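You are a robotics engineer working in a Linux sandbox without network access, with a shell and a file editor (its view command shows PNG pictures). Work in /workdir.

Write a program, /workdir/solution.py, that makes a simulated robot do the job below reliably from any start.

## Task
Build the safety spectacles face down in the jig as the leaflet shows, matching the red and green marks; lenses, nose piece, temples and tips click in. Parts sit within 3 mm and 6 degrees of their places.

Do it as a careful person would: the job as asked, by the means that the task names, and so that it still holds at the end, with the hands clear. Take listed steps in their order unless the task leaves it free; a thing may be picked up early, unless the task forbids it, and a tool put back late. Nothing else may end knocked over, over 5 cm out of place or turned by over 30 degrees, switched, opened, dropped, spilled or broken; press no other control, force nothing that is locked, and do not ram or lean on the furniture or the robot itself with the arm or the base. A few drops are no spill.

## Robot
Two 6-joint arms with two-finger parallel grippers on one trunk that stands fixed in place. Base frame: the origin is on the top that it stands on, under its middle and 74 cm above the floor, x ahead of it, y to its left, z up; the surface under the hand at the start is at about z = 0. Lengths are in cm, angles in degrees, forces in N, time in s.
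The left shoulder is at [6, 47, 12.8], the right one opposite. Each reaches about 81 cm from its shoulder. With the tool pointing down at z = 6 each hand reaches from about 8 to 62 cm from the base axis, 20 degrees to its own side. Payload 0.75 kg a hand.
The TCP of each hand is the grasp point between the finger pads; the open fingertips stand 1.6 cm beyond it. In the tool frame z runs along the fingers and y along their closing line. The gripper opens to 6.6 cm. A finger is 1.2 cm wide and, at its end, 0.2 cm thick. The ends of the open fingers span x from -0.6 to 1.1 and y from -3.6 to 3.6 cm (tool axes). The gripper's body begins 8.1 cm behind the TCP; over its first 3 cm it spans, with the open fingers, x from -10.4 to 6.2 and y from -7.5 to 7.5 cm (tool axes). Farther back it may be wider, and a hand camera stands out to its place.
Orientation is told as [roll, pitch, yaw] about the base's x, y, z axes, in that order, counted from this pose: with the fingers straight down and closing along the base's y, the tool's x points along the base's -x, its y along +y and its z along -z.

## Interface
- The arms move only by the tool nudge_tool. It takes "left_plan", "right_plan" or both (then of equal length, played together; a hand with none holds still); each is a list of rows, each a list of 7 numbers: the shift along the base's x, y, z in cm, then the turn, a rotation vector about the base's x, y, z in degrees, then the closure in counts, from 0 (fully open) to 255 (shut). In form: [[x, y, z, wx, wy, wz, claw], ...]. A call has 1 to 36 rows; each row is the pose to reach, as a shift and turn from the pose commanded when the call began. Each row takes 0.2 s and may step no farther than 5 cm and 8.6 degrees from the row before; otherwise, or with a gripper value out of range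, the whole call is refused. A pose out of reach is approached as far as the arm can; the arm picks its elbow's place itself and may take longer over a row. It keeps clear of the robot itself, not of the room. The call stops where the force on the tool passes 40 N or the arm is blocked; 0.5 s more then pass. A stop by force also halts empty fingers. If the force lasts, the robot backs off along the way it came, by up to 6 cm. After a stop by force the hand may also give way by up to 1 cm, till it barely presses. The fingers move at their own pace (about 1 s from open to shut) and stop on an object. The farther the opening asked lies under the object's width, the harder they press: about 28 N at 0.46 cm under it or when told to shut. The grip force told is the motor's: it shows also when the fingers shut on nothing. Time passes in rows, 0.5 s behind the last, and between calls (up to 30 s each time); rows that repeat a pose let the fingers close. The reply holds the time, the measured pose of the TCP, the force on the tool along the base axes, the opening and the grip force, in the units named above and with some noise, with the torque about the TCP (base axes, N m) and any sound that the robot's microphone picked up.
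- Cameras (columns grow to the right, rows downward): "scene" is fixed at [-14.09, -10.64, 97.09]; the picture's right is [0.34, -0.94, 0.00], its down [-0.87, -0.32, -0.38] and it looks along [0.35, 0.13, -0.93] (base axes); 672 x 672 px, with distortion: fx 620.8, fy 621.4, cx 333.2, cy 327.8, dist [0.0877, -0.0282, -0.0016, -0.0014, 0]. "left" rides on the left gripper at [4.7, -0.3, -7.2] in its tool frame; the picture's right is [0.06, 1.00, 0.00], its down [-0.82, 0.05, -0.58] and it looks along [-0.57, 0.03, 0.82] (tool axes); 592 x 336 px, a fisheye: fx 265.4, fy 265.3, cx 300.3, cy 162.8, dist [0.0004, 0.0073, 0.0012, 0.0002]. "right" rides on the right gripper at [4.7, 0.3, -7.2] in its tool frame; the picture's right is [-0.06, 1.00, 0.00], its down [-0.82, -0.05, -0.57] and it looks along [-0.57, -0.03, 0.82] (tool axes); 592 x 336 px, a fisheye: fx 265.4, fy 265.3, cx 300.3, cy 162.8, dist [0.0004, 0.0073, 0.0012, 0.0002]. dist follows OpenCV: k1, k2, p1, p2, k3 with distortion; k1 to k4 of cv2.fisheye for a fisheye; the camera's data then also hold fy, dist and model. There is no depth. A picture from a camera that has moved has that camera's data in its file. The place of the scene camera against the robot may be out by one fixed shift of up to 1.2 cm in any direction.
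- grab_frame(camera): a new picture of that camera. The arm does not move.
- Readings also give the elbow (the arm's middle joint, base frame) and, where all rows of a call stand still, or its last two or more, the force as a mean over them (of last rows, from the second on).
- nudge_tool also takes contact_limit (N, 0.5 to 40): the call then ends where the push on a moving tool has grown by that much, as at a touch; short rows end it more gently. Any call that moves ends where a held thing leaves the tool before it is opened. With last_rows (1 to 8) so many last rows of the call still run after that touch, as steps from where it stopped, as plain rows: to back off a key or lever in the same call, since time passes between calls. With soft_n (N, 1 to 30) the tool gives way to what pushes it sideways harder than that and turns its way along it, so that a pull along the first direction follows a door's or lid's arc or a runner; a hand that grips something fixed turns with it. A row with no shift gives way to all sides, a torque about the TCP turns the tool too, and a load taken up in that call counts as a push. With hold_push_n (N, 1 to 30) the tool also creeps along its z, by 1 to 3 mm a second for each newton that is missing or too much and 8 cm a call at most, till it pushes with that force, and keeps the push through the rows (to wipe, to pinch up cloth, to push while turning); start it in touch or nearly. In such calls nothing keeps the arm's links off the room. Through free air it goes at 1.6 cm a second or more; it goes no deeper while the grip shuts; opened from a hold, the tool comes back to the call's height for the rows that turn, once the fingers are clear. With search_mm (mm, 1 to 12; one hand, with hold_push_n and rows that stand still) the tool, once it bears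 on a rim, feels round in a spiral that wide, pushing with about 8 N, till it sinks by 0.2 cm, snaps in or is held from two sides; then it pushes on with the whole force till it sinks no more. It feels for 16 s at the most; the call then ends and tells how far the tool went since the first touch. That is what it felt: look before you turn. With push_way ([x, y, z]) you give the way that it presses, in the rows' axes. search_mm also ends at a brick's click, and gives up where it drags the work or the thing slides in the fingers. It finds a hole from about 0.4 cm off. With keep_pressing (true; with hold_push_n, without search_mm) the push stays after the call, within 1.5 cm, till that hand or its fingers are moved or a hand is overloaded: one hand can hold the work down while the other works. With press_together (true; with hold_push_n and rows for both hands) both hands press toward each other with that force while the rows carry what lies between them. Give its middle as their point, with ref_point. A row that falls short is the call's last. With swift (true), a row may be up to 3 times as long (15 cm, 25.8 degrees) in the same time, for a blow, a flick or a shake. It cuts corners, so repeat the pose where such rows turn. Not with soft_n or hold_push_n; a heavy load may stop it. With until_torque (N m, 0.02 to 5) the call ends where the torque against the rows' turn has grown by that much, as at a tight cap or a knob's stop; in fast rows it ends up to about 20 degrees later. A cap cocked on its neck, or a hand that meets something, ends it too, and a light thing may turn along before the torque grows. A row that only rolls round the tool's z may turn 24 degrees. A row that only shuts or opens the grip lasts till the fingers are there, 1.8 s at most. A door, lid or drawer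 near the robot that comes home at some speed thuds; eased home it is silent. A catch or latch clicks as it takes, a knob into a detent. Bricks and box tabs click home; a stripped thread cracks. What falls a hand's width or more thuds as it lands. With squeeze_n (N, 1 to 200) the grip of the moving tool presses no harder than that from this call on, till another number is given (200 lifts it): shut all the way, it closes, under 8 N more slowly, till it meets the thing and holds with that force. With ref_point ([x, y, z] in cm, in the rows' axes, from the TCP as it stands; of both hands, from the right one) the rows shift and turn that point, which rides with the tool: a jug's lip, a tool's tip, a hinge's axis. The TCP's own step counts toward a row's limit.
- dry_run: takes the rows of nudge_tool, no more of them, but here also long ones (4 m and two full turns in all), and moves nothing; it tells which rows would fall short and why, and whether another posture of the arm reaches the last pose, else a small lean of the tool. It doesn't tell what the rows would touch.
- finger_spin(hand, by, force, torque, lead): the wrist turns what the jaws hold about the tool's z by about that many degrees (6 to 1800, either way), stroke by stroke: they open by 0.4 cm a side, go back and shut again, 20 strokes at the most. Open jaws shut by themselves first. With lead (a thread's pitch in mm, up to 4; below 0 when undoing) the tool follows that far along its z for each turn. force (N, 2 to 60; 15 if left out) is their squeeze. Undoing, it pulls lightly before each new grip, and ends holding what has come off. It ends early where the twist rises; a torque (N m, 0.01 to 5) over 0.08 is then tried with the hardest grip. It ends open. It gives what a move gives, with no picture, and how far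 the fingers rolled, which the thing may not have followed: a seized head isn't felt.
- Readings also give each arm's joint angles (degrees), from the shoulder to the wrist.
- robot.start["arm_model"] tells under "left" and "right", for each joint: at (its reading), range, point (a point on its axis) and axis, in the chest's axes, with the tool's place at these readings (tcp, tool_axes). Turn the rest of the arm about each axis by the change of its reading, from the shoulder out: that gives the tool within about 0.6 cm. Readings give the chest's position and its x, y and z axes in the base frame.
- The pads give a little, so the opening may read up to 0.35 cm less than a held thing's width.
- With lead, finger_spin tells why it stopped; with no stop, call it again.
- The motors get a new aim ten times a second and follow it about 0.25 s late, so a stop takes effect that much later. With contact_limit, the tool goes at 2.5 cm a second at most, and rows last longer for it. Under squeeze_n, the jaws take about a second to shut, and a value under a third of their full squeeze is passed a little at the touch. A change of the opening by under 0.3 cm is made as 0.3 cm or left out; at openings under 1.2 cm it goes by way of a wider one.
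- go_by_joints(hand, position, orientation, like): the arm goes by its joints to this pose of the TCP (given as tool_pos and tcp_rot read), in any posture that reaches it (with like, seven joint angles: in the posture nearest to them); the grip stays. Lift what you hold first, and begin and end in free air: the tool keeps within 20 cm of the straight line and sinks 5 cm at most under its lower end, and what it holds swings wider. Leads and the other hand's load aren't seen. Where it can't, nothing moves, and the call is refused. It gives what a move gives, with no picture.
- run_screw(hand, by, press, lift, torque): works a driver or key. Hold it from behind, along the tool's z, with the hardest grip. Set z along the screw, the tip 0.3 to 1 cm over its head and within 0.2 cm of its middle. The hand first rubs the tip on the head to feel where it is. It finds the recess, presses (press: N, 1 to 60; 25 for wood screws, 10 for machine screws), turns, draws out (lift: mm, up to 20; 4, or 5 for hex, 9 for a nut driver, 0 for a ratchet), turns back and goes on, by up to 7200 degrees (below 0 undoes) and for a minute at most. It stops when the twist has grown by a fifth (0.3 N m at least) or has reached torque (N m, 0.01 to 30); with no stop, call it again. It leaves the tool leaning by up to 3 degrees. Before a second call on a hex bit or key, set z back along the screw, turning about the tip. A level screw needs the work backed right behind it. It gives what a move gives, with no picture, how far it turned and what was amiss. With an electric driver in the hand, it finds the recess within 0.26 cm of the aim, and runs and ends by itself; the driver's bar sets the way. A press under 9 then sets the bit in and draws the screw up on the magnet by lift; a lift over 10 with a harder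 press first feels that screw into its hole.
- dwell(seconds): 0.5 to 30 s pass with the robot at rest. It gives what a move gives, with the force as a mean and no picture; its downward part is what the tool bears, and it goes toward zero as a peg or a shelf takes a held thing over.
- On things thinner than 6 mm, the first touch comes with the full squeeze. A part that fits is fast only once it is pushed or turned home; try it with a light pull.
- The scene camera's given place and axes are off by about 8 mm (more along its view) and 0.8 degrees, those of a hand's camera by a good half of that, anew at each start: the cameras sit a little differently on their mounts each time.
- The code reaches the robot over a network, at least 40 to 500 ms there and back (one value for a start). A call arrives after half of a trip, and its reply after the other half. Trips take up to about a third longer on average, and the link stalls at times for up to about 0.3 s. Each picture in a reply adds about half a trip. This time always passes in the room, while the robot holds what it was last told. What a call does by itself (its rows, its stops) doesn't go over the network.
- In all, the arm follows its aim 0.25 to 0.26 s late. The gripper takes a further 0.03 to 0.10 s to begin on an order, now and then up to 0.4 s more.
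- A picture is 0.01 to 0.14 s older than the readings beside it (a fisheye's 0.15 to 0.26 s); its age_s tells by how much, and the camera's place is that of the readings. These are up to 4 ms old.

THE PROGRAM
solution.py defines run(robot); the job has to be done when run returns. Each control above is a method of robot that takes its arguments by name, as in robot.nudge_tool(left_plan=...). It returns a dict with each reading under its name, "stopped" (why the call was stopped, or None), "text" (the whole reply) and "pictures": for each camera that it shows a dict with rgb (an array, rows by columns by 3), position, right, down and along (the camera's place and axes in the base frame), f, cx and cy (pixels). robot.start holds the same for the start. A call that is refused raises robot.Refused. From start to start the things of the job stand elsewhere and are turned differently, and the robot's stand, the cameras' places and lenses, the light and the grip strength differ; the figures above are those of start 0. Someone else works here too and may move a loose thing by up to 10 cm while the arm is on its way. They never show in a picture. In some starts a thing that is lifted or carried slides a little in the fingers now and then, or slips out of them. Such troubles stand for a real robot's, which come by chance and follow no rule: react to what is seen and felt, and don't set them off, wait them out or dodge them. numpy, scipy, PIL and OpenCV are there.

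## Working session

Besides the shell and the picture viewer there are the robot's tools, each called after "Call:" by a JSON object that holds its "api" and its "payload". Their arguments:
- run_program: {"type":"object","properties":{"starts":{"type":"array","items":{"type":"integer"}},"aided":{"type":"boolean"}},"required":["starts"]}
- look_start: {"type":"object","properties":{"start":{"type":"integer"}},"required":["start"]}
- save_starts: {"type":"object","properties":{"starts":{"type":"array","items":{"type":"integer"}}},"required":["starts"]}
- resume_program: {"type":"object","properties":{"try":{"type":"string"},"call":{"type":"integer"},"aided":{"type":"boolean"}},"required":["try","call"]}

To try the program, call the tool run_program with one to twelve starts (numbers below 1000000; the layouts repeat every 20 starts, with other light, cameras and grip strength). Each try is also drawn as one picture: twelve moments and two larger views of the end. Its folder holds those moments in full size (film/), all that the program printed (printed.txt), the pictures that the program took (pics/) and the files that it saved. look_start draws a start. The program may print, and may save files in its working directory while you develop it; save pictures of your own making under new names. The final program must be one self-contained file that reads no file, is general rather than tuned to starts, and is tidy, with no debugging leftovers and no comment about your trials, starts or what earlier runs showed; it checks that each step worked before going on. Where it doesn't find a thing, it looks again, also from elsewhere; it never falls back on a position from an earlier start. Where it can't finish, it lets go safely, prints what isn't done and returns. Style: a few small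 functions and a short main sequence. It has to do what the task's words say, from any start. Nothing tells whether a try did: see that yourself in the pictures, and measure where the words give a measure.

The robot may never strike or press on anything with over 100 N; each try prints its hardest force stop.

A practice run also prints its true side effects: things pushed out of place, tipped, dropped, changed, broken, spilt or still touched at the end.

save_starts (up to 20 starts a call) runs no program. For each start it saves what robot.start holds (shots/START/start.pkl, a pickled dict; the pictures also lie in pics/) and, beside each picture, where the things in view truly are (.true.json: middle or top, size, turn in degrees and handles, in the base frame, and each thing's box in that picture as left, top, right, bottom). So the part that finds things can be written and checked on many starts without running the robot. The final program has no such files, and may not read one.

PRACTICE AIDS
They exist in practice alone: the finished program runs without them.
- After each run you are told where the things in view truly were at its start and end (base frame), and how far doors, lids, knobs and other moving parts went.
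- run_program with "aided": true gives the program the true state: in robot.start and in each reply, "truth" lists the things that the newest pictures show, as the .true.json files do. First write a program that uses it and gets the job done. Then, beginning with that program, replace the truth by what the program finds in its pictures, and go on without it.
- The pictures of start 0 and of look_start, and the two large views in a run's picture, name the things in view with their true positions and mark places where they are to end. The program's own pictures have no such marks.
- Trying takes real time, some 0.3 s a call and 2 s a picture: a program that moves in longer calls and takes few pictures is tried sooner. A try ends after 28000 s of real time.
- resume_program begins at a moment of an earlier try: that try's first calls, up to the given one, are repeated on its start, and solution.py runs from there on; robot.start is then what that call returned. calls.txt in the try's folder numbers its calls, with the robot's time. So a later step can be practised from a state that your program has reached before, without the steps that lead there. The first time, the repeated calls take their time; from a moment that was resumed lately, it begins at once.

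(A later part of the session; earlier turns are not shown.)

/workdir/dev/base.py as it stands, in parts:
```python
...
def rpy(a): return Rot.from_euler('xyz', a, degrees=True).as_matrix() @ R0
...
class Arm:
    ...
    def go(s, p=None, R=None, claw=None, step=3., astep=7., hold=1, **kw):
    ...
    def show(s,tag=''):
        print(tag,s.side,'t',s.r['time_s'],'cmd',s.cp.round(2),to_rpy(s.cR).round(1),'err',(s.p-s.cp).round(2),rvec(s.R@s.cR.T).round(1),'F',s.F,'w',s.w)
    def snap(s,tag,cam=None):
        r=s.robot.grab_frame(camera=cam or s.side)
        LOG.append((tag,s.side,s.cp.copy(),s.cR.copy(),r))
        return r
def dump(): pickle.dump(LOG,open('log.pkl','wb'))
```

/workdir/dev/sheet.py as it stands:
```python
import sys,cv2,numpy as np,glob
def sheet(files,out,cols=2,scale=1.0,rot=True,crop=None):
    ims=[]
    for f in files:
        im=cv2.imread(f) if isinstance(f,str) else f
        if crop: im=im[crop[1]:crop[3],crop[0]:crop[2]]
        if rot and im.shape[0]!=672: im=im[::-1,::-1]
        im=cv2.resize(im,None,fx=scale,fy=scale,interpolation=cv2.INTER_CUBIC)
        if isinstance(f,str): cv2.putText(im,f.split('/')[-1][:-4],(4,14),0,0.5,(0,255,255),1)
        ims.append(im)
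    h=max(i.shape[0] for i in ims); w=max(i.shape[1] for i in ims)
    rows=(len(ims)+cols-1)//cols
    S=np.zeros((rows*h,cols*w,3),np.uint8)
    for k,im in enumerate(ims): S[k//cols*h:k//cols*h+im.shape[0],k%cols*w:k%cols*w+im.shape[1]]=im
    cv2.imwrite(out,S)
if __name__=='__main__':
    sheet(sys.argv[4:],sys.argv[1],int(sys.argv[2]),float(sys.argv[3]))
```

View /tmp/a.png

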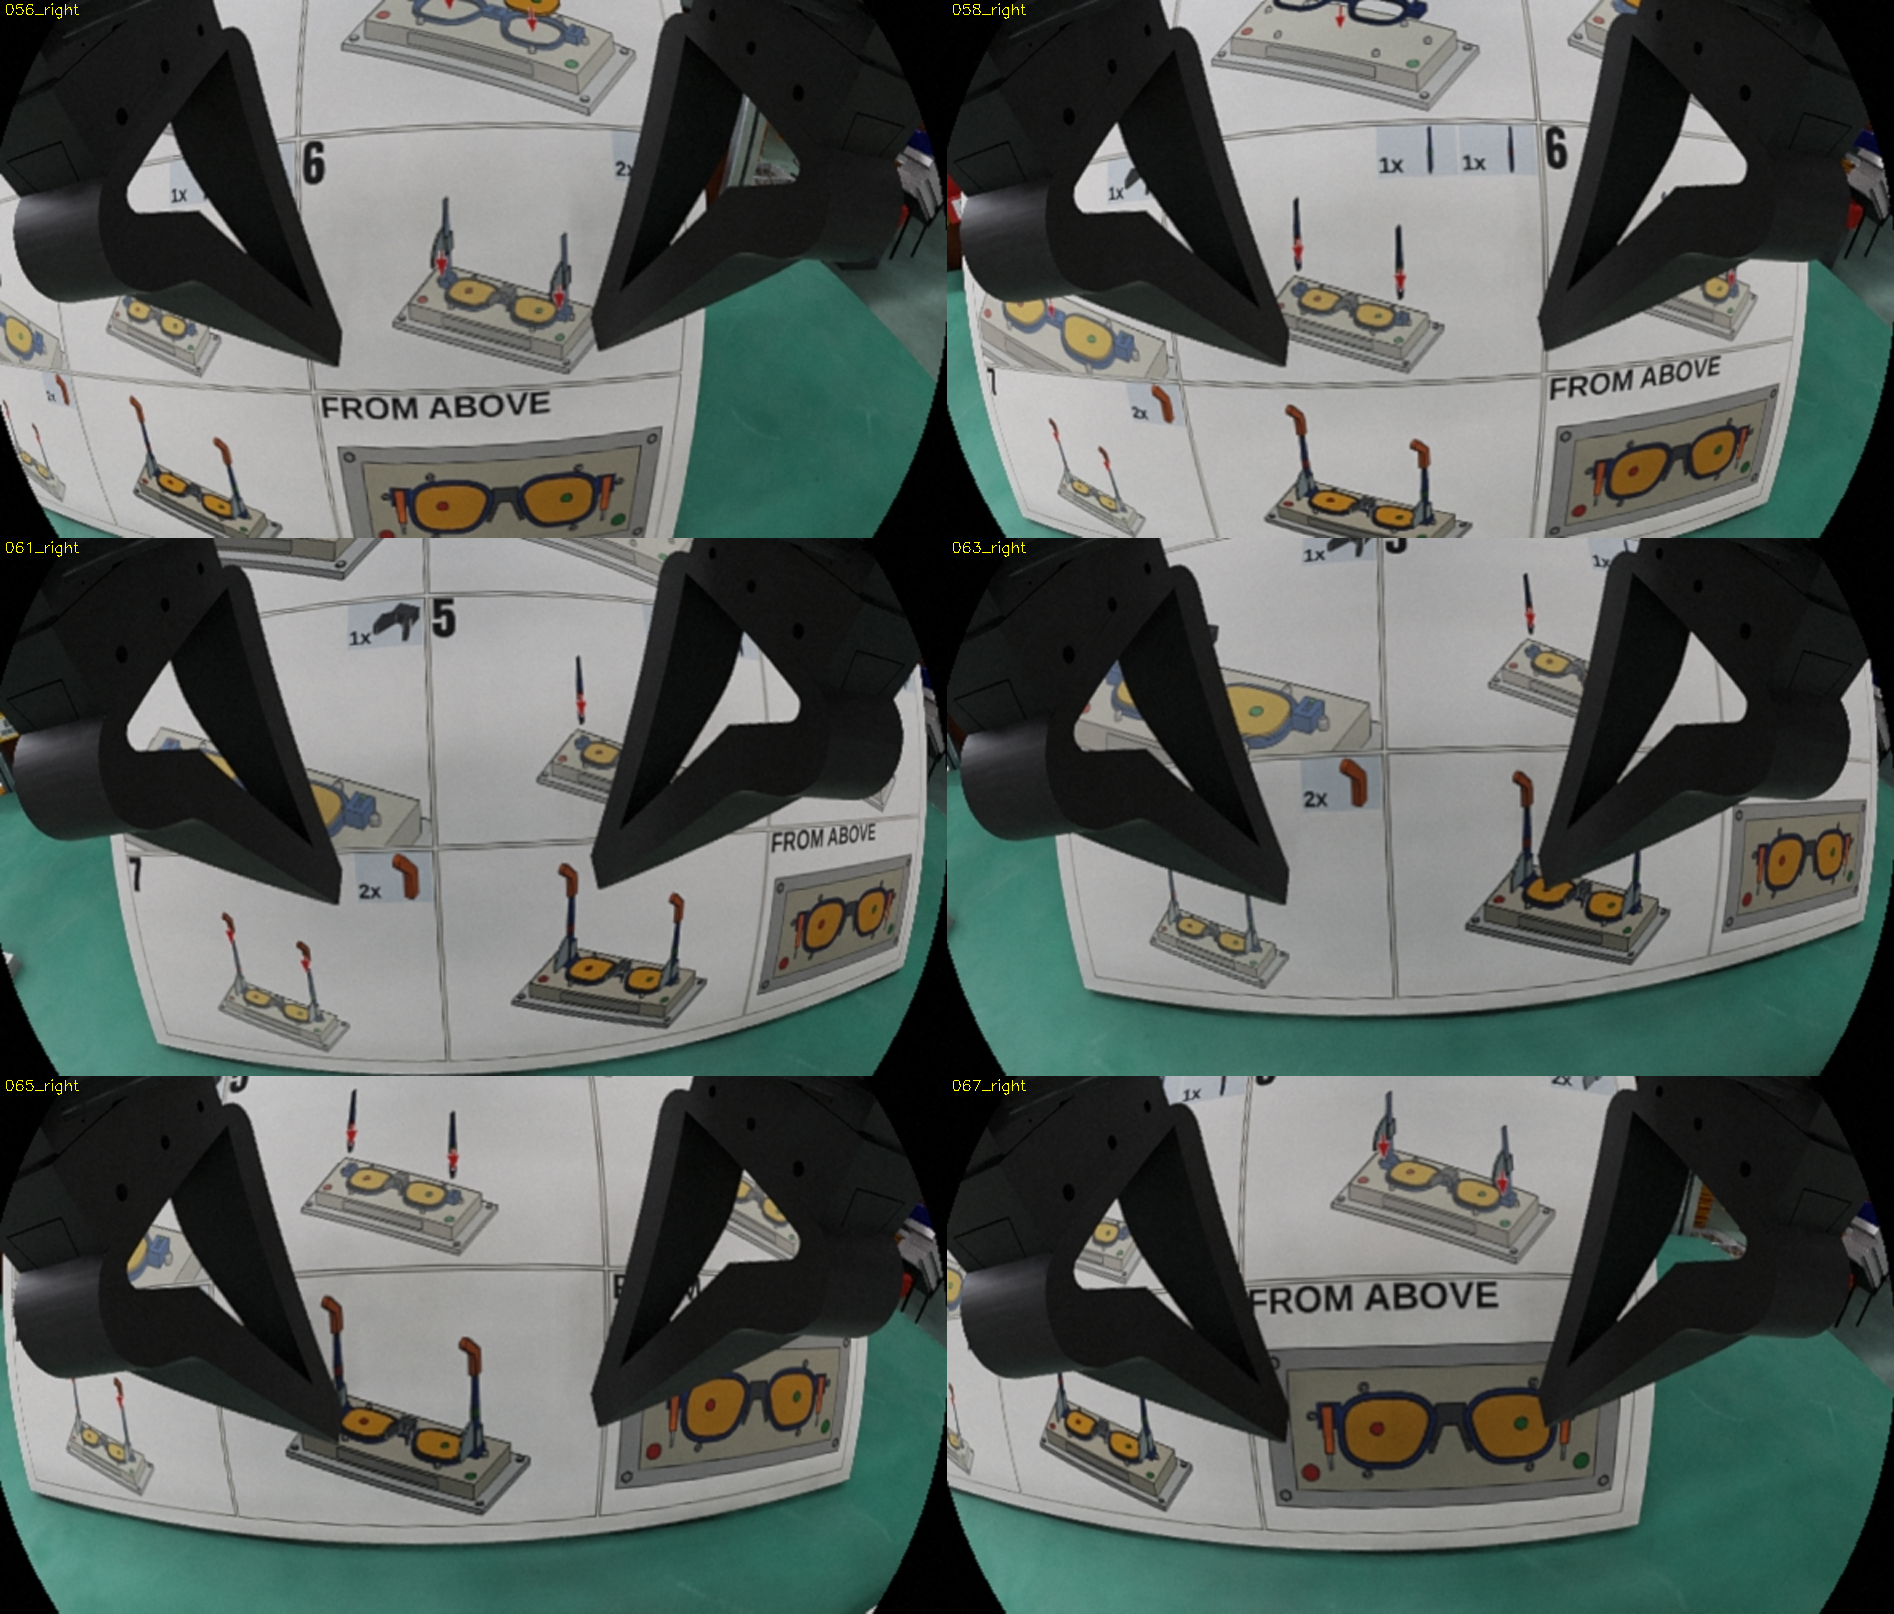

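View /tmp/b.png

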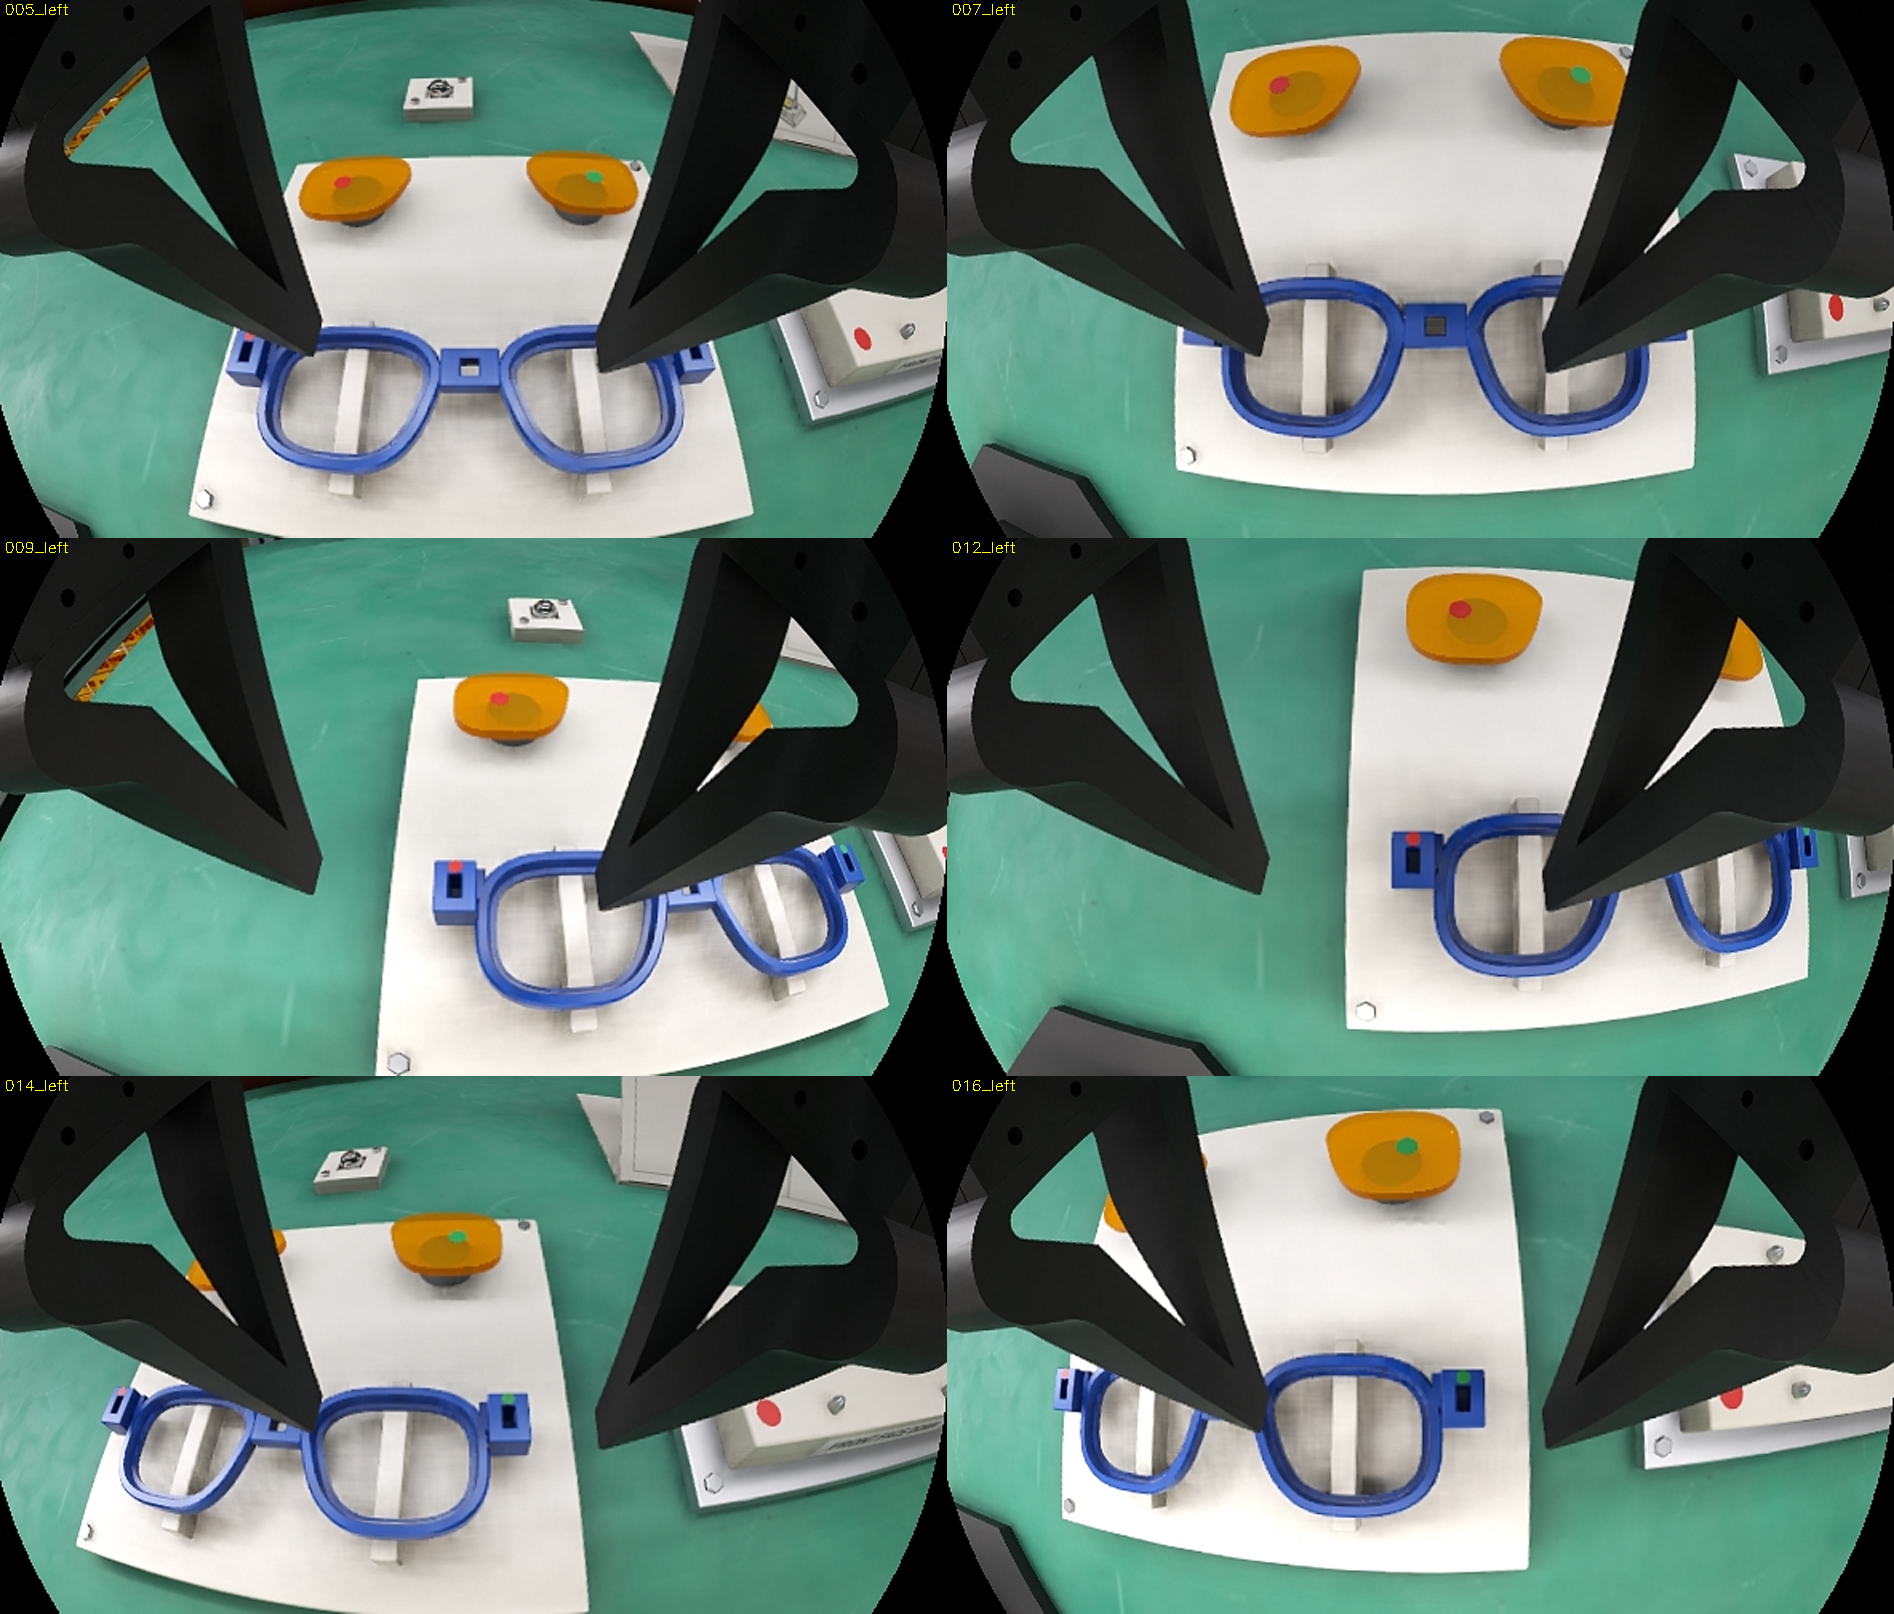

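View /tmp/c.png

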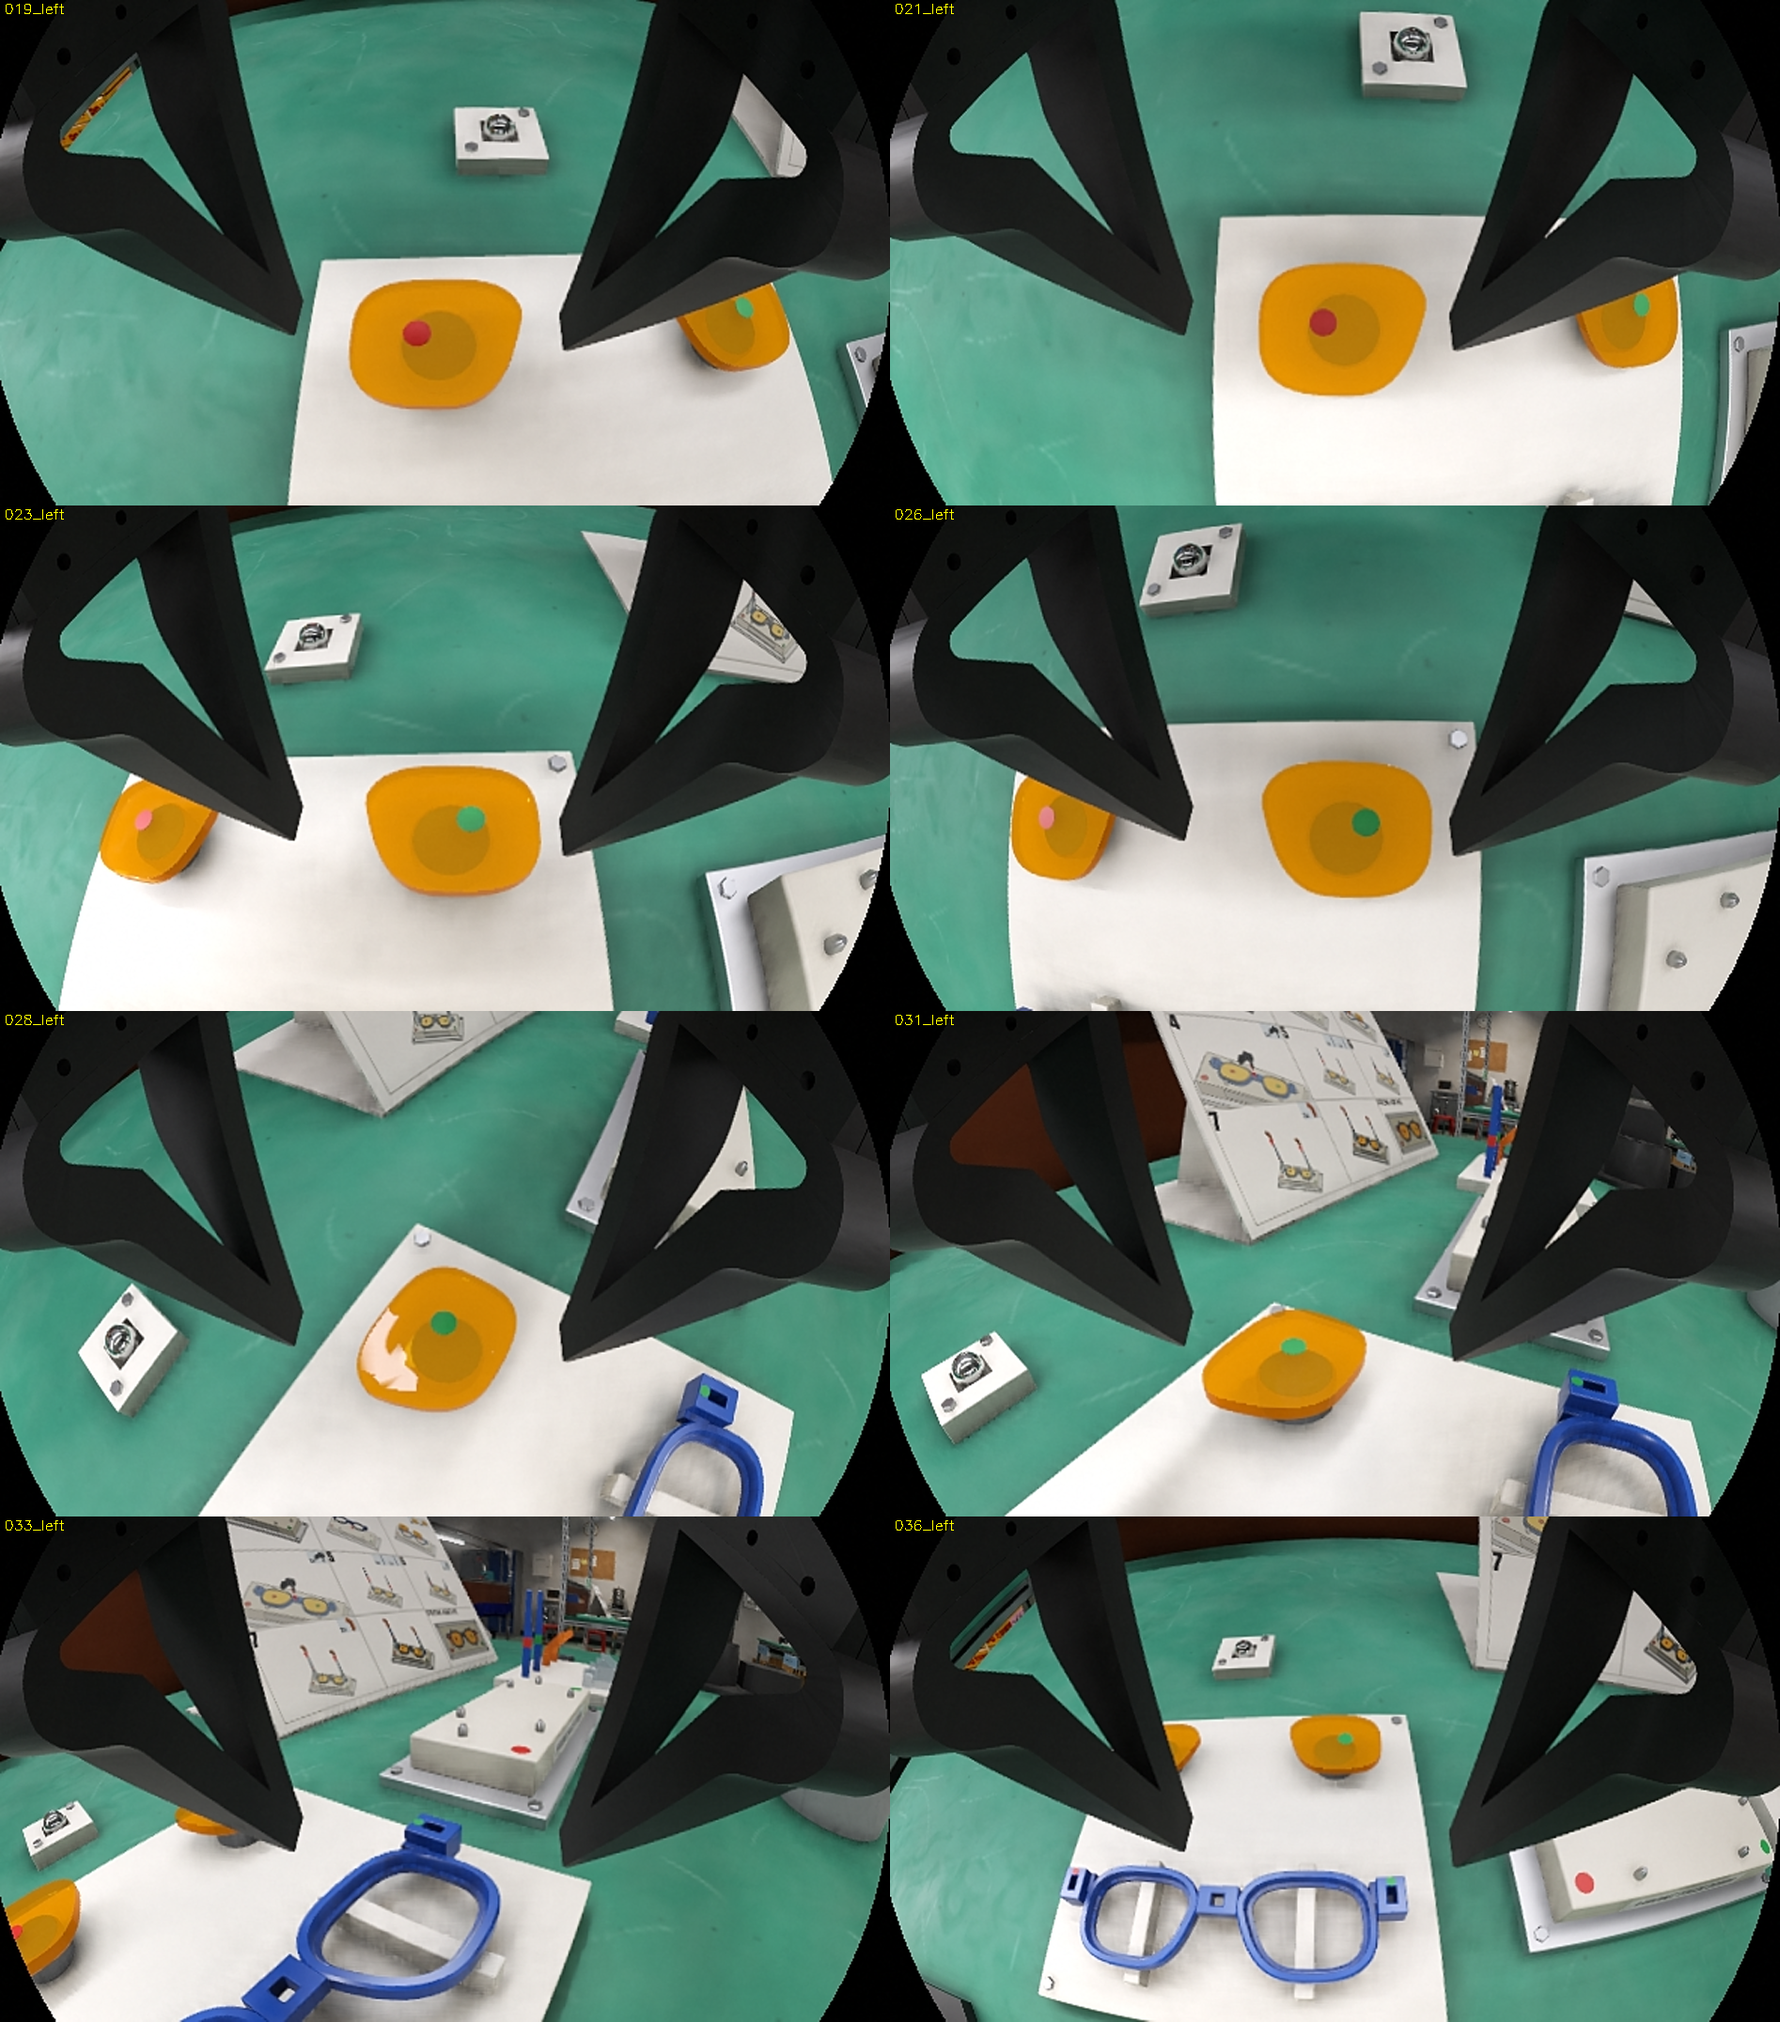

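View /tmp/d.png

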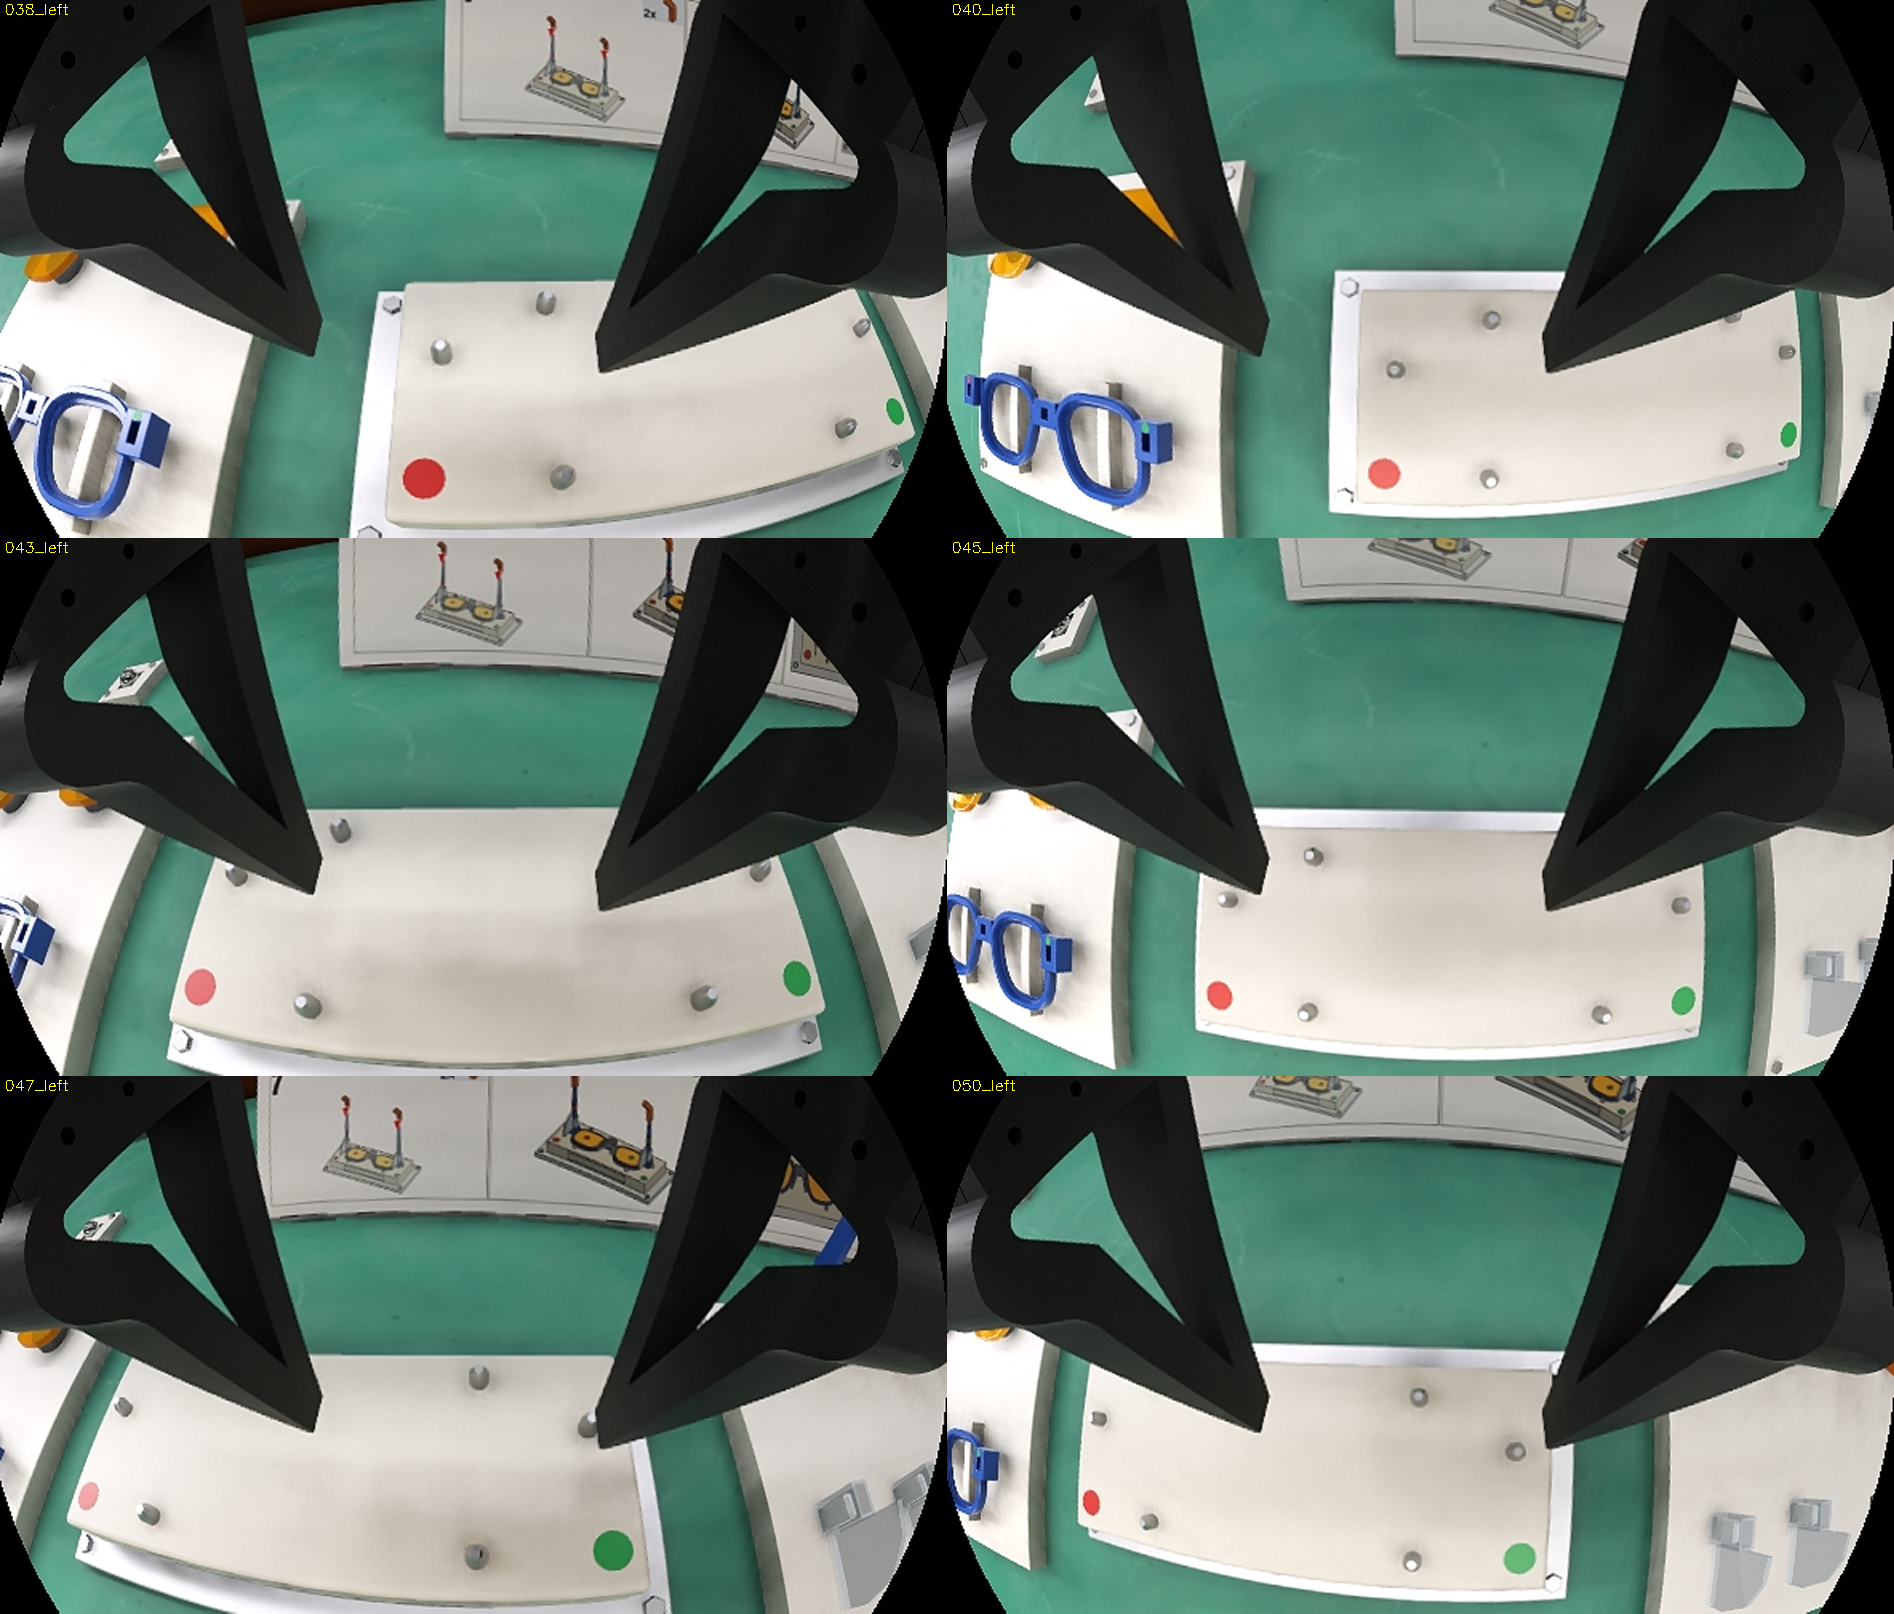

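```bash
cd /workdir; cat > dev/e3.py <<'EOF'
def view(A,tag,pt,ang,off=(0.,0.,3.5)):
    R=rpy(ang); p=np.array(pt)-R@np.array(off)
    A.go(p,R,hold=2); A.show(tag); return A.snap(tag)
def run(robot):
    L=Arm(robot,'left'); A=Arm(robot,'right')
    L.go([24,33,20],rpy([0,0,0]))
    A.go([25,-18,24],rpy([0,0,0]))
    view(A,'temple',[31,-18,12],[0,0,0],(0,0,3))
    view(A,'temple',[31,-18,12],[0,30,0],(0,0,3))
    view(A,'temple',[31,-18,12],[0,0,60],(0,0,3))
    A.go([22,-22,18],rpy([0,0,0]))
    view(A,'shield',[22,-20.5,5],[0,0,0],(0,0,3))
    view(A,'shield',[20,-20.5,5],[0,-30,0],(0,0,3))
    A.go([20,-24,14],rpy([0,0,0]))
    view(A,'shield',[22,-20.5,5],[0,25,20],(0,0,3))
    A.go([20,-26,14],rpy([0,0,80]))
    view(A,'shield',[20,-22.5,5],[0,-30,80],(0,0,3))
    view(A,'shield',[20,-23,5],[0,-10,80],(0,0,3))
    A.go([26,-30,18],rpy([0,0,80]))
    view(A,'tip',[30,-31,6.5],[0,-30,90],(0,0,3))
    A.go([28,-32,18],rpy([0,0,0]))
    view(A,'tip',[30,-30.5,7],[0,0,0],(0,0,3))
    view(A,'tip',[30,-30.5,7],[0,30,0],(0,0,3))
    A.go([30,-38,14],rpy([0,0,0]))
    for ang in ([0,0,0],[0,30,0],[0,-30,0],[0,0,45],[0,-30,90],[0,0,90],[0,0,135],[0,-20,170],[0,-5,170]):
        view(A,'nose',[30.6,-38.5,1.5],ang,(0.5,0,2.6))
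    A.go([30,-38,20],rpy([0,0,90]))
    A.go([30,-38,20],rpy([0,0,0]))
    dump()
EOF
cat dev/base.py dev/e3.py > solution.py
```

```text
(no output)
```

Call:
{"api": "run_program", "payload": {"starts": [0], "aided": true}}

```text
start 0: the program ran to its end; ended at 70 s after 50 calls; force stops 0; side effects: none; picture: runs/004_start0/film.png
truly, at the start (base frame, cm): frame front middle [22.5, 27.0, 3.0], turned -90.0 degrees; side shield middle [22.1, -15.5, 3.2], turned -90.0 degrees; side shield middle [22.1, -20.5, 3.2], turned -90.0 degrees; red-dot lens middle [32.0, 32.0, 2.8], turned -90.0 degrees; red-band temple middle [31.0, -15.5, 6.2], turned -90.0 degrees; ear tip middle [29.9, -25.5, 4.0], turned -90.0 degrees; green-dot lens middle [32.2, 22.0, 2.8], turned -92.0 degrees; green-band temple middle [31.0, -20.5, 6.2], turned -90.0 degrees; ear tip middle [29.9, -30.5, 4.0], turned -90.0 degrees; nose piece middle [30.6, -38.3, 0.8], turned 94.0 degrees; leaflet middle [51.0, -10.6, 13.3], turned -93.0 degrees; steel test ball middle [44.0, 29.0, 1.2], turned -90.0 degrees
truly, at the end (base frame, cm): frame front middle [22.5, 27.0, 3.0], turned -90.0 degrees; side shield middle [22.1, -15.5, 3.2], turned -90.0 degrees; side shield middle [22.1, -20.5, 3.2], turned -90.0 degrees; red-dot lens middle [32.0, 32.0, 2.8], turned -90.0 degrees; red-band temple middle [31.0, -15.5, 6.2], turned -90.0 degrees; ear tip middle [29.9, -25.5, 4.0], turned -90.0 degrees; green-dot lens middle [32.2, 22.0, 2.8], turned -92.0 degrees; green-band temple middle [31.0, -20.5, 6.2], turned -90.0 degrees; ear tip middle [29.9, -30.5, 4.0], turned -90.0 degrees; nose piece middle [30.6, -38.3, 0.8], turned 94.0 degrees; steel test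 ball middle [44.0, 29.0, 1.2], turned -90.0 degrees; leaflet middle [51.0, -10.6, 13.3], turned -93.0 degrees
temple right t 5.7 cmd [ 31. -18.  15.] [0. 0. 0.] err [-0.19 -0.15  0.81] [ 0.7 -0.6 -0.1] F [-0.9  0.8  2.5] w 6.61
temple right t 7.9 cmd [ 32.5 -18.   14.6] [-0. 30. -0.] err [-0.31 -0.13  0.24] [ 0.1 -0.4 -0.3] F [-5.8 -4.4 -1.4] w 6.61
temple right t 11.0 cmd [ 31. -18.  15.] [-0. -0. 60.] err [-0.08 -0.11 -0.54] [-0.5  1.8 -0.2] F [ 3.   3.9 -0.8] w 6.61
shield right t 15.7 cmd [ 22.  -20.5   8. ] [-0.  0. -0.] err [-0.32 -0.18  0.8 ] [ 0.6 -0.5 -0.1] F [0.3 0.1 2.4] w 6.61
shield right t 17.9 cmd [ 18.5 -20.5   7.6] [ -0. -30.  -0.] err [-0.22  0.01  0.55] [ 0.2 -0.4  0.3] F [ 1.   2.5 -0.2] w 6.61
shield right t 21.9 cmd [ 23.19 -20.07   7.72] [-0. 25. 20.] err [-0.43 -0.33  0.5 ] [ 0.5 -0.3 -0.6] F [-3.9 -3.4 -0.7] w 6.61
shield right t 26.8 cmd [ 19.74 -23.98   7.6 ] [ -0. -30.  80.] err [-0.28 -0.17  0.4 ] [0.1 1.5 0.6] F [2.5 4.6 0. ] w 6.61
shield right t 28.6 cmd [ 19.91 -23.51   7.95] [ -0. -10.  80.] err [-0.26 -0.43  0.59] [0.4 0.8 0.1] F [-2.3 -3.7  0. ] w 6.61
tip right t 32.6 cmd [ 30.  -32.5   9.1] [ -0. -30.  90.] err [-0.07 -0.12  0.91] [0.5 0.6 0.7] F [1.2 0.9 2.6] w 6.61
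tip right t 38.0 cmd [ 30.  -30.5  10. ] [ 0.  0. -0.] err [-0.1  -0.16  1.02] [ 0.7 -0.5  0. ] F [0.3 0.1 2.2] w 6.61
tip right t 40.1 cmd [ 31.5 -30.5   9.6] [ 0. 30.  0.] err [-0.38 -0.15  0.51] [ 0.4 -0.3 -0.4] F [-5.7 -2.1 -0.2] w 6.61
nose right t 43.9 cmd [ 31.1 -38.5   4.1] [ 0.  0. -0.] err [-0.06  0.11  0.8 ] [ 0.7 -0.7 -0.1] F [-0.3  0.6  3.1] w 6.61
nose right t 46.1 cmd [ 32.33 -38.5    3.5 ] [ 0. 30.  0.] err [-0.46 -0.15  0.53] [ 0.5 -0.5 -0.3] F [-5.6 -1.4 -0.3] w 6.61
nose right t 49.0 cmd [ 29.73 -38.5    4.  ] [  0. -30.  -0.] err [-0.17 -0.21  0.36] [0.1 0.3 0.4] F [ 4.5  3.6 -0.5] w 6.61
nose right t 51.8 cmd [ 30.95 -38.15   4.1 ] [-0.  0. 45.] err [-0.6  -0.22  0.52] [ 1.   0.6 -0.2] F [-4.  -1.7 -0.5] w 6.61
nose right t 54.6 cmd [ 30.6  -39.37   4.  ] [  0. -30.  90.] err [-0.42 -0.06  0.57] [0.6 1.  0.4] F [-3.1  1.5  1.1] w 6.61
nose right t 56.8 cmd [ 30.6 -38.    4.1] [-0.  0. 90.] err [-0.47 -0.29  0.34] [0.6 1.6 0. ] F [-2.7 -1.7 -1. ] w 6.61
nose right t 59.4 cmd [ 30.25 -38.15   4.1 ] [  0.   0. 135.] err [-0.25 -0.28  0.38] [-0.3  2.  -0.5] F [2.3 1.2 0.3] w 6.61
nose right t 61.7 cmd [ 31.01 -38.57   4.11] [  0. -20. 170.] err [-0.52 -0.19  0.57] [-0.9  1.4  0.5] F [-4.7 -1.2 -0.4] w 6.61
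nose right t 63.5 cmd [ 30.33 -38.45   4.13] [  0.  -5. 170.] err [-0.3  -0.21  0.12] [-1.1  2.3  0.4] F [ 5.   1.7 -1. ] w 6.61
```

```bash
cd /workdir; python3 - <<'EOF'
import sys,glob; sys.path.insert(0,'dev')
from sheet import sheet
f=sorted(glob.glob('runs/004_start0/pics/*_right.png'))[1:]
sheet(f[:11],'/tmp/a.png',3,2.0,crop=(140,0,460,220))
sheet(f[11:],'/tmp/b.png',3,4.0,crop=(230,10,380,150))
EOF
```

```text
(no output)
```

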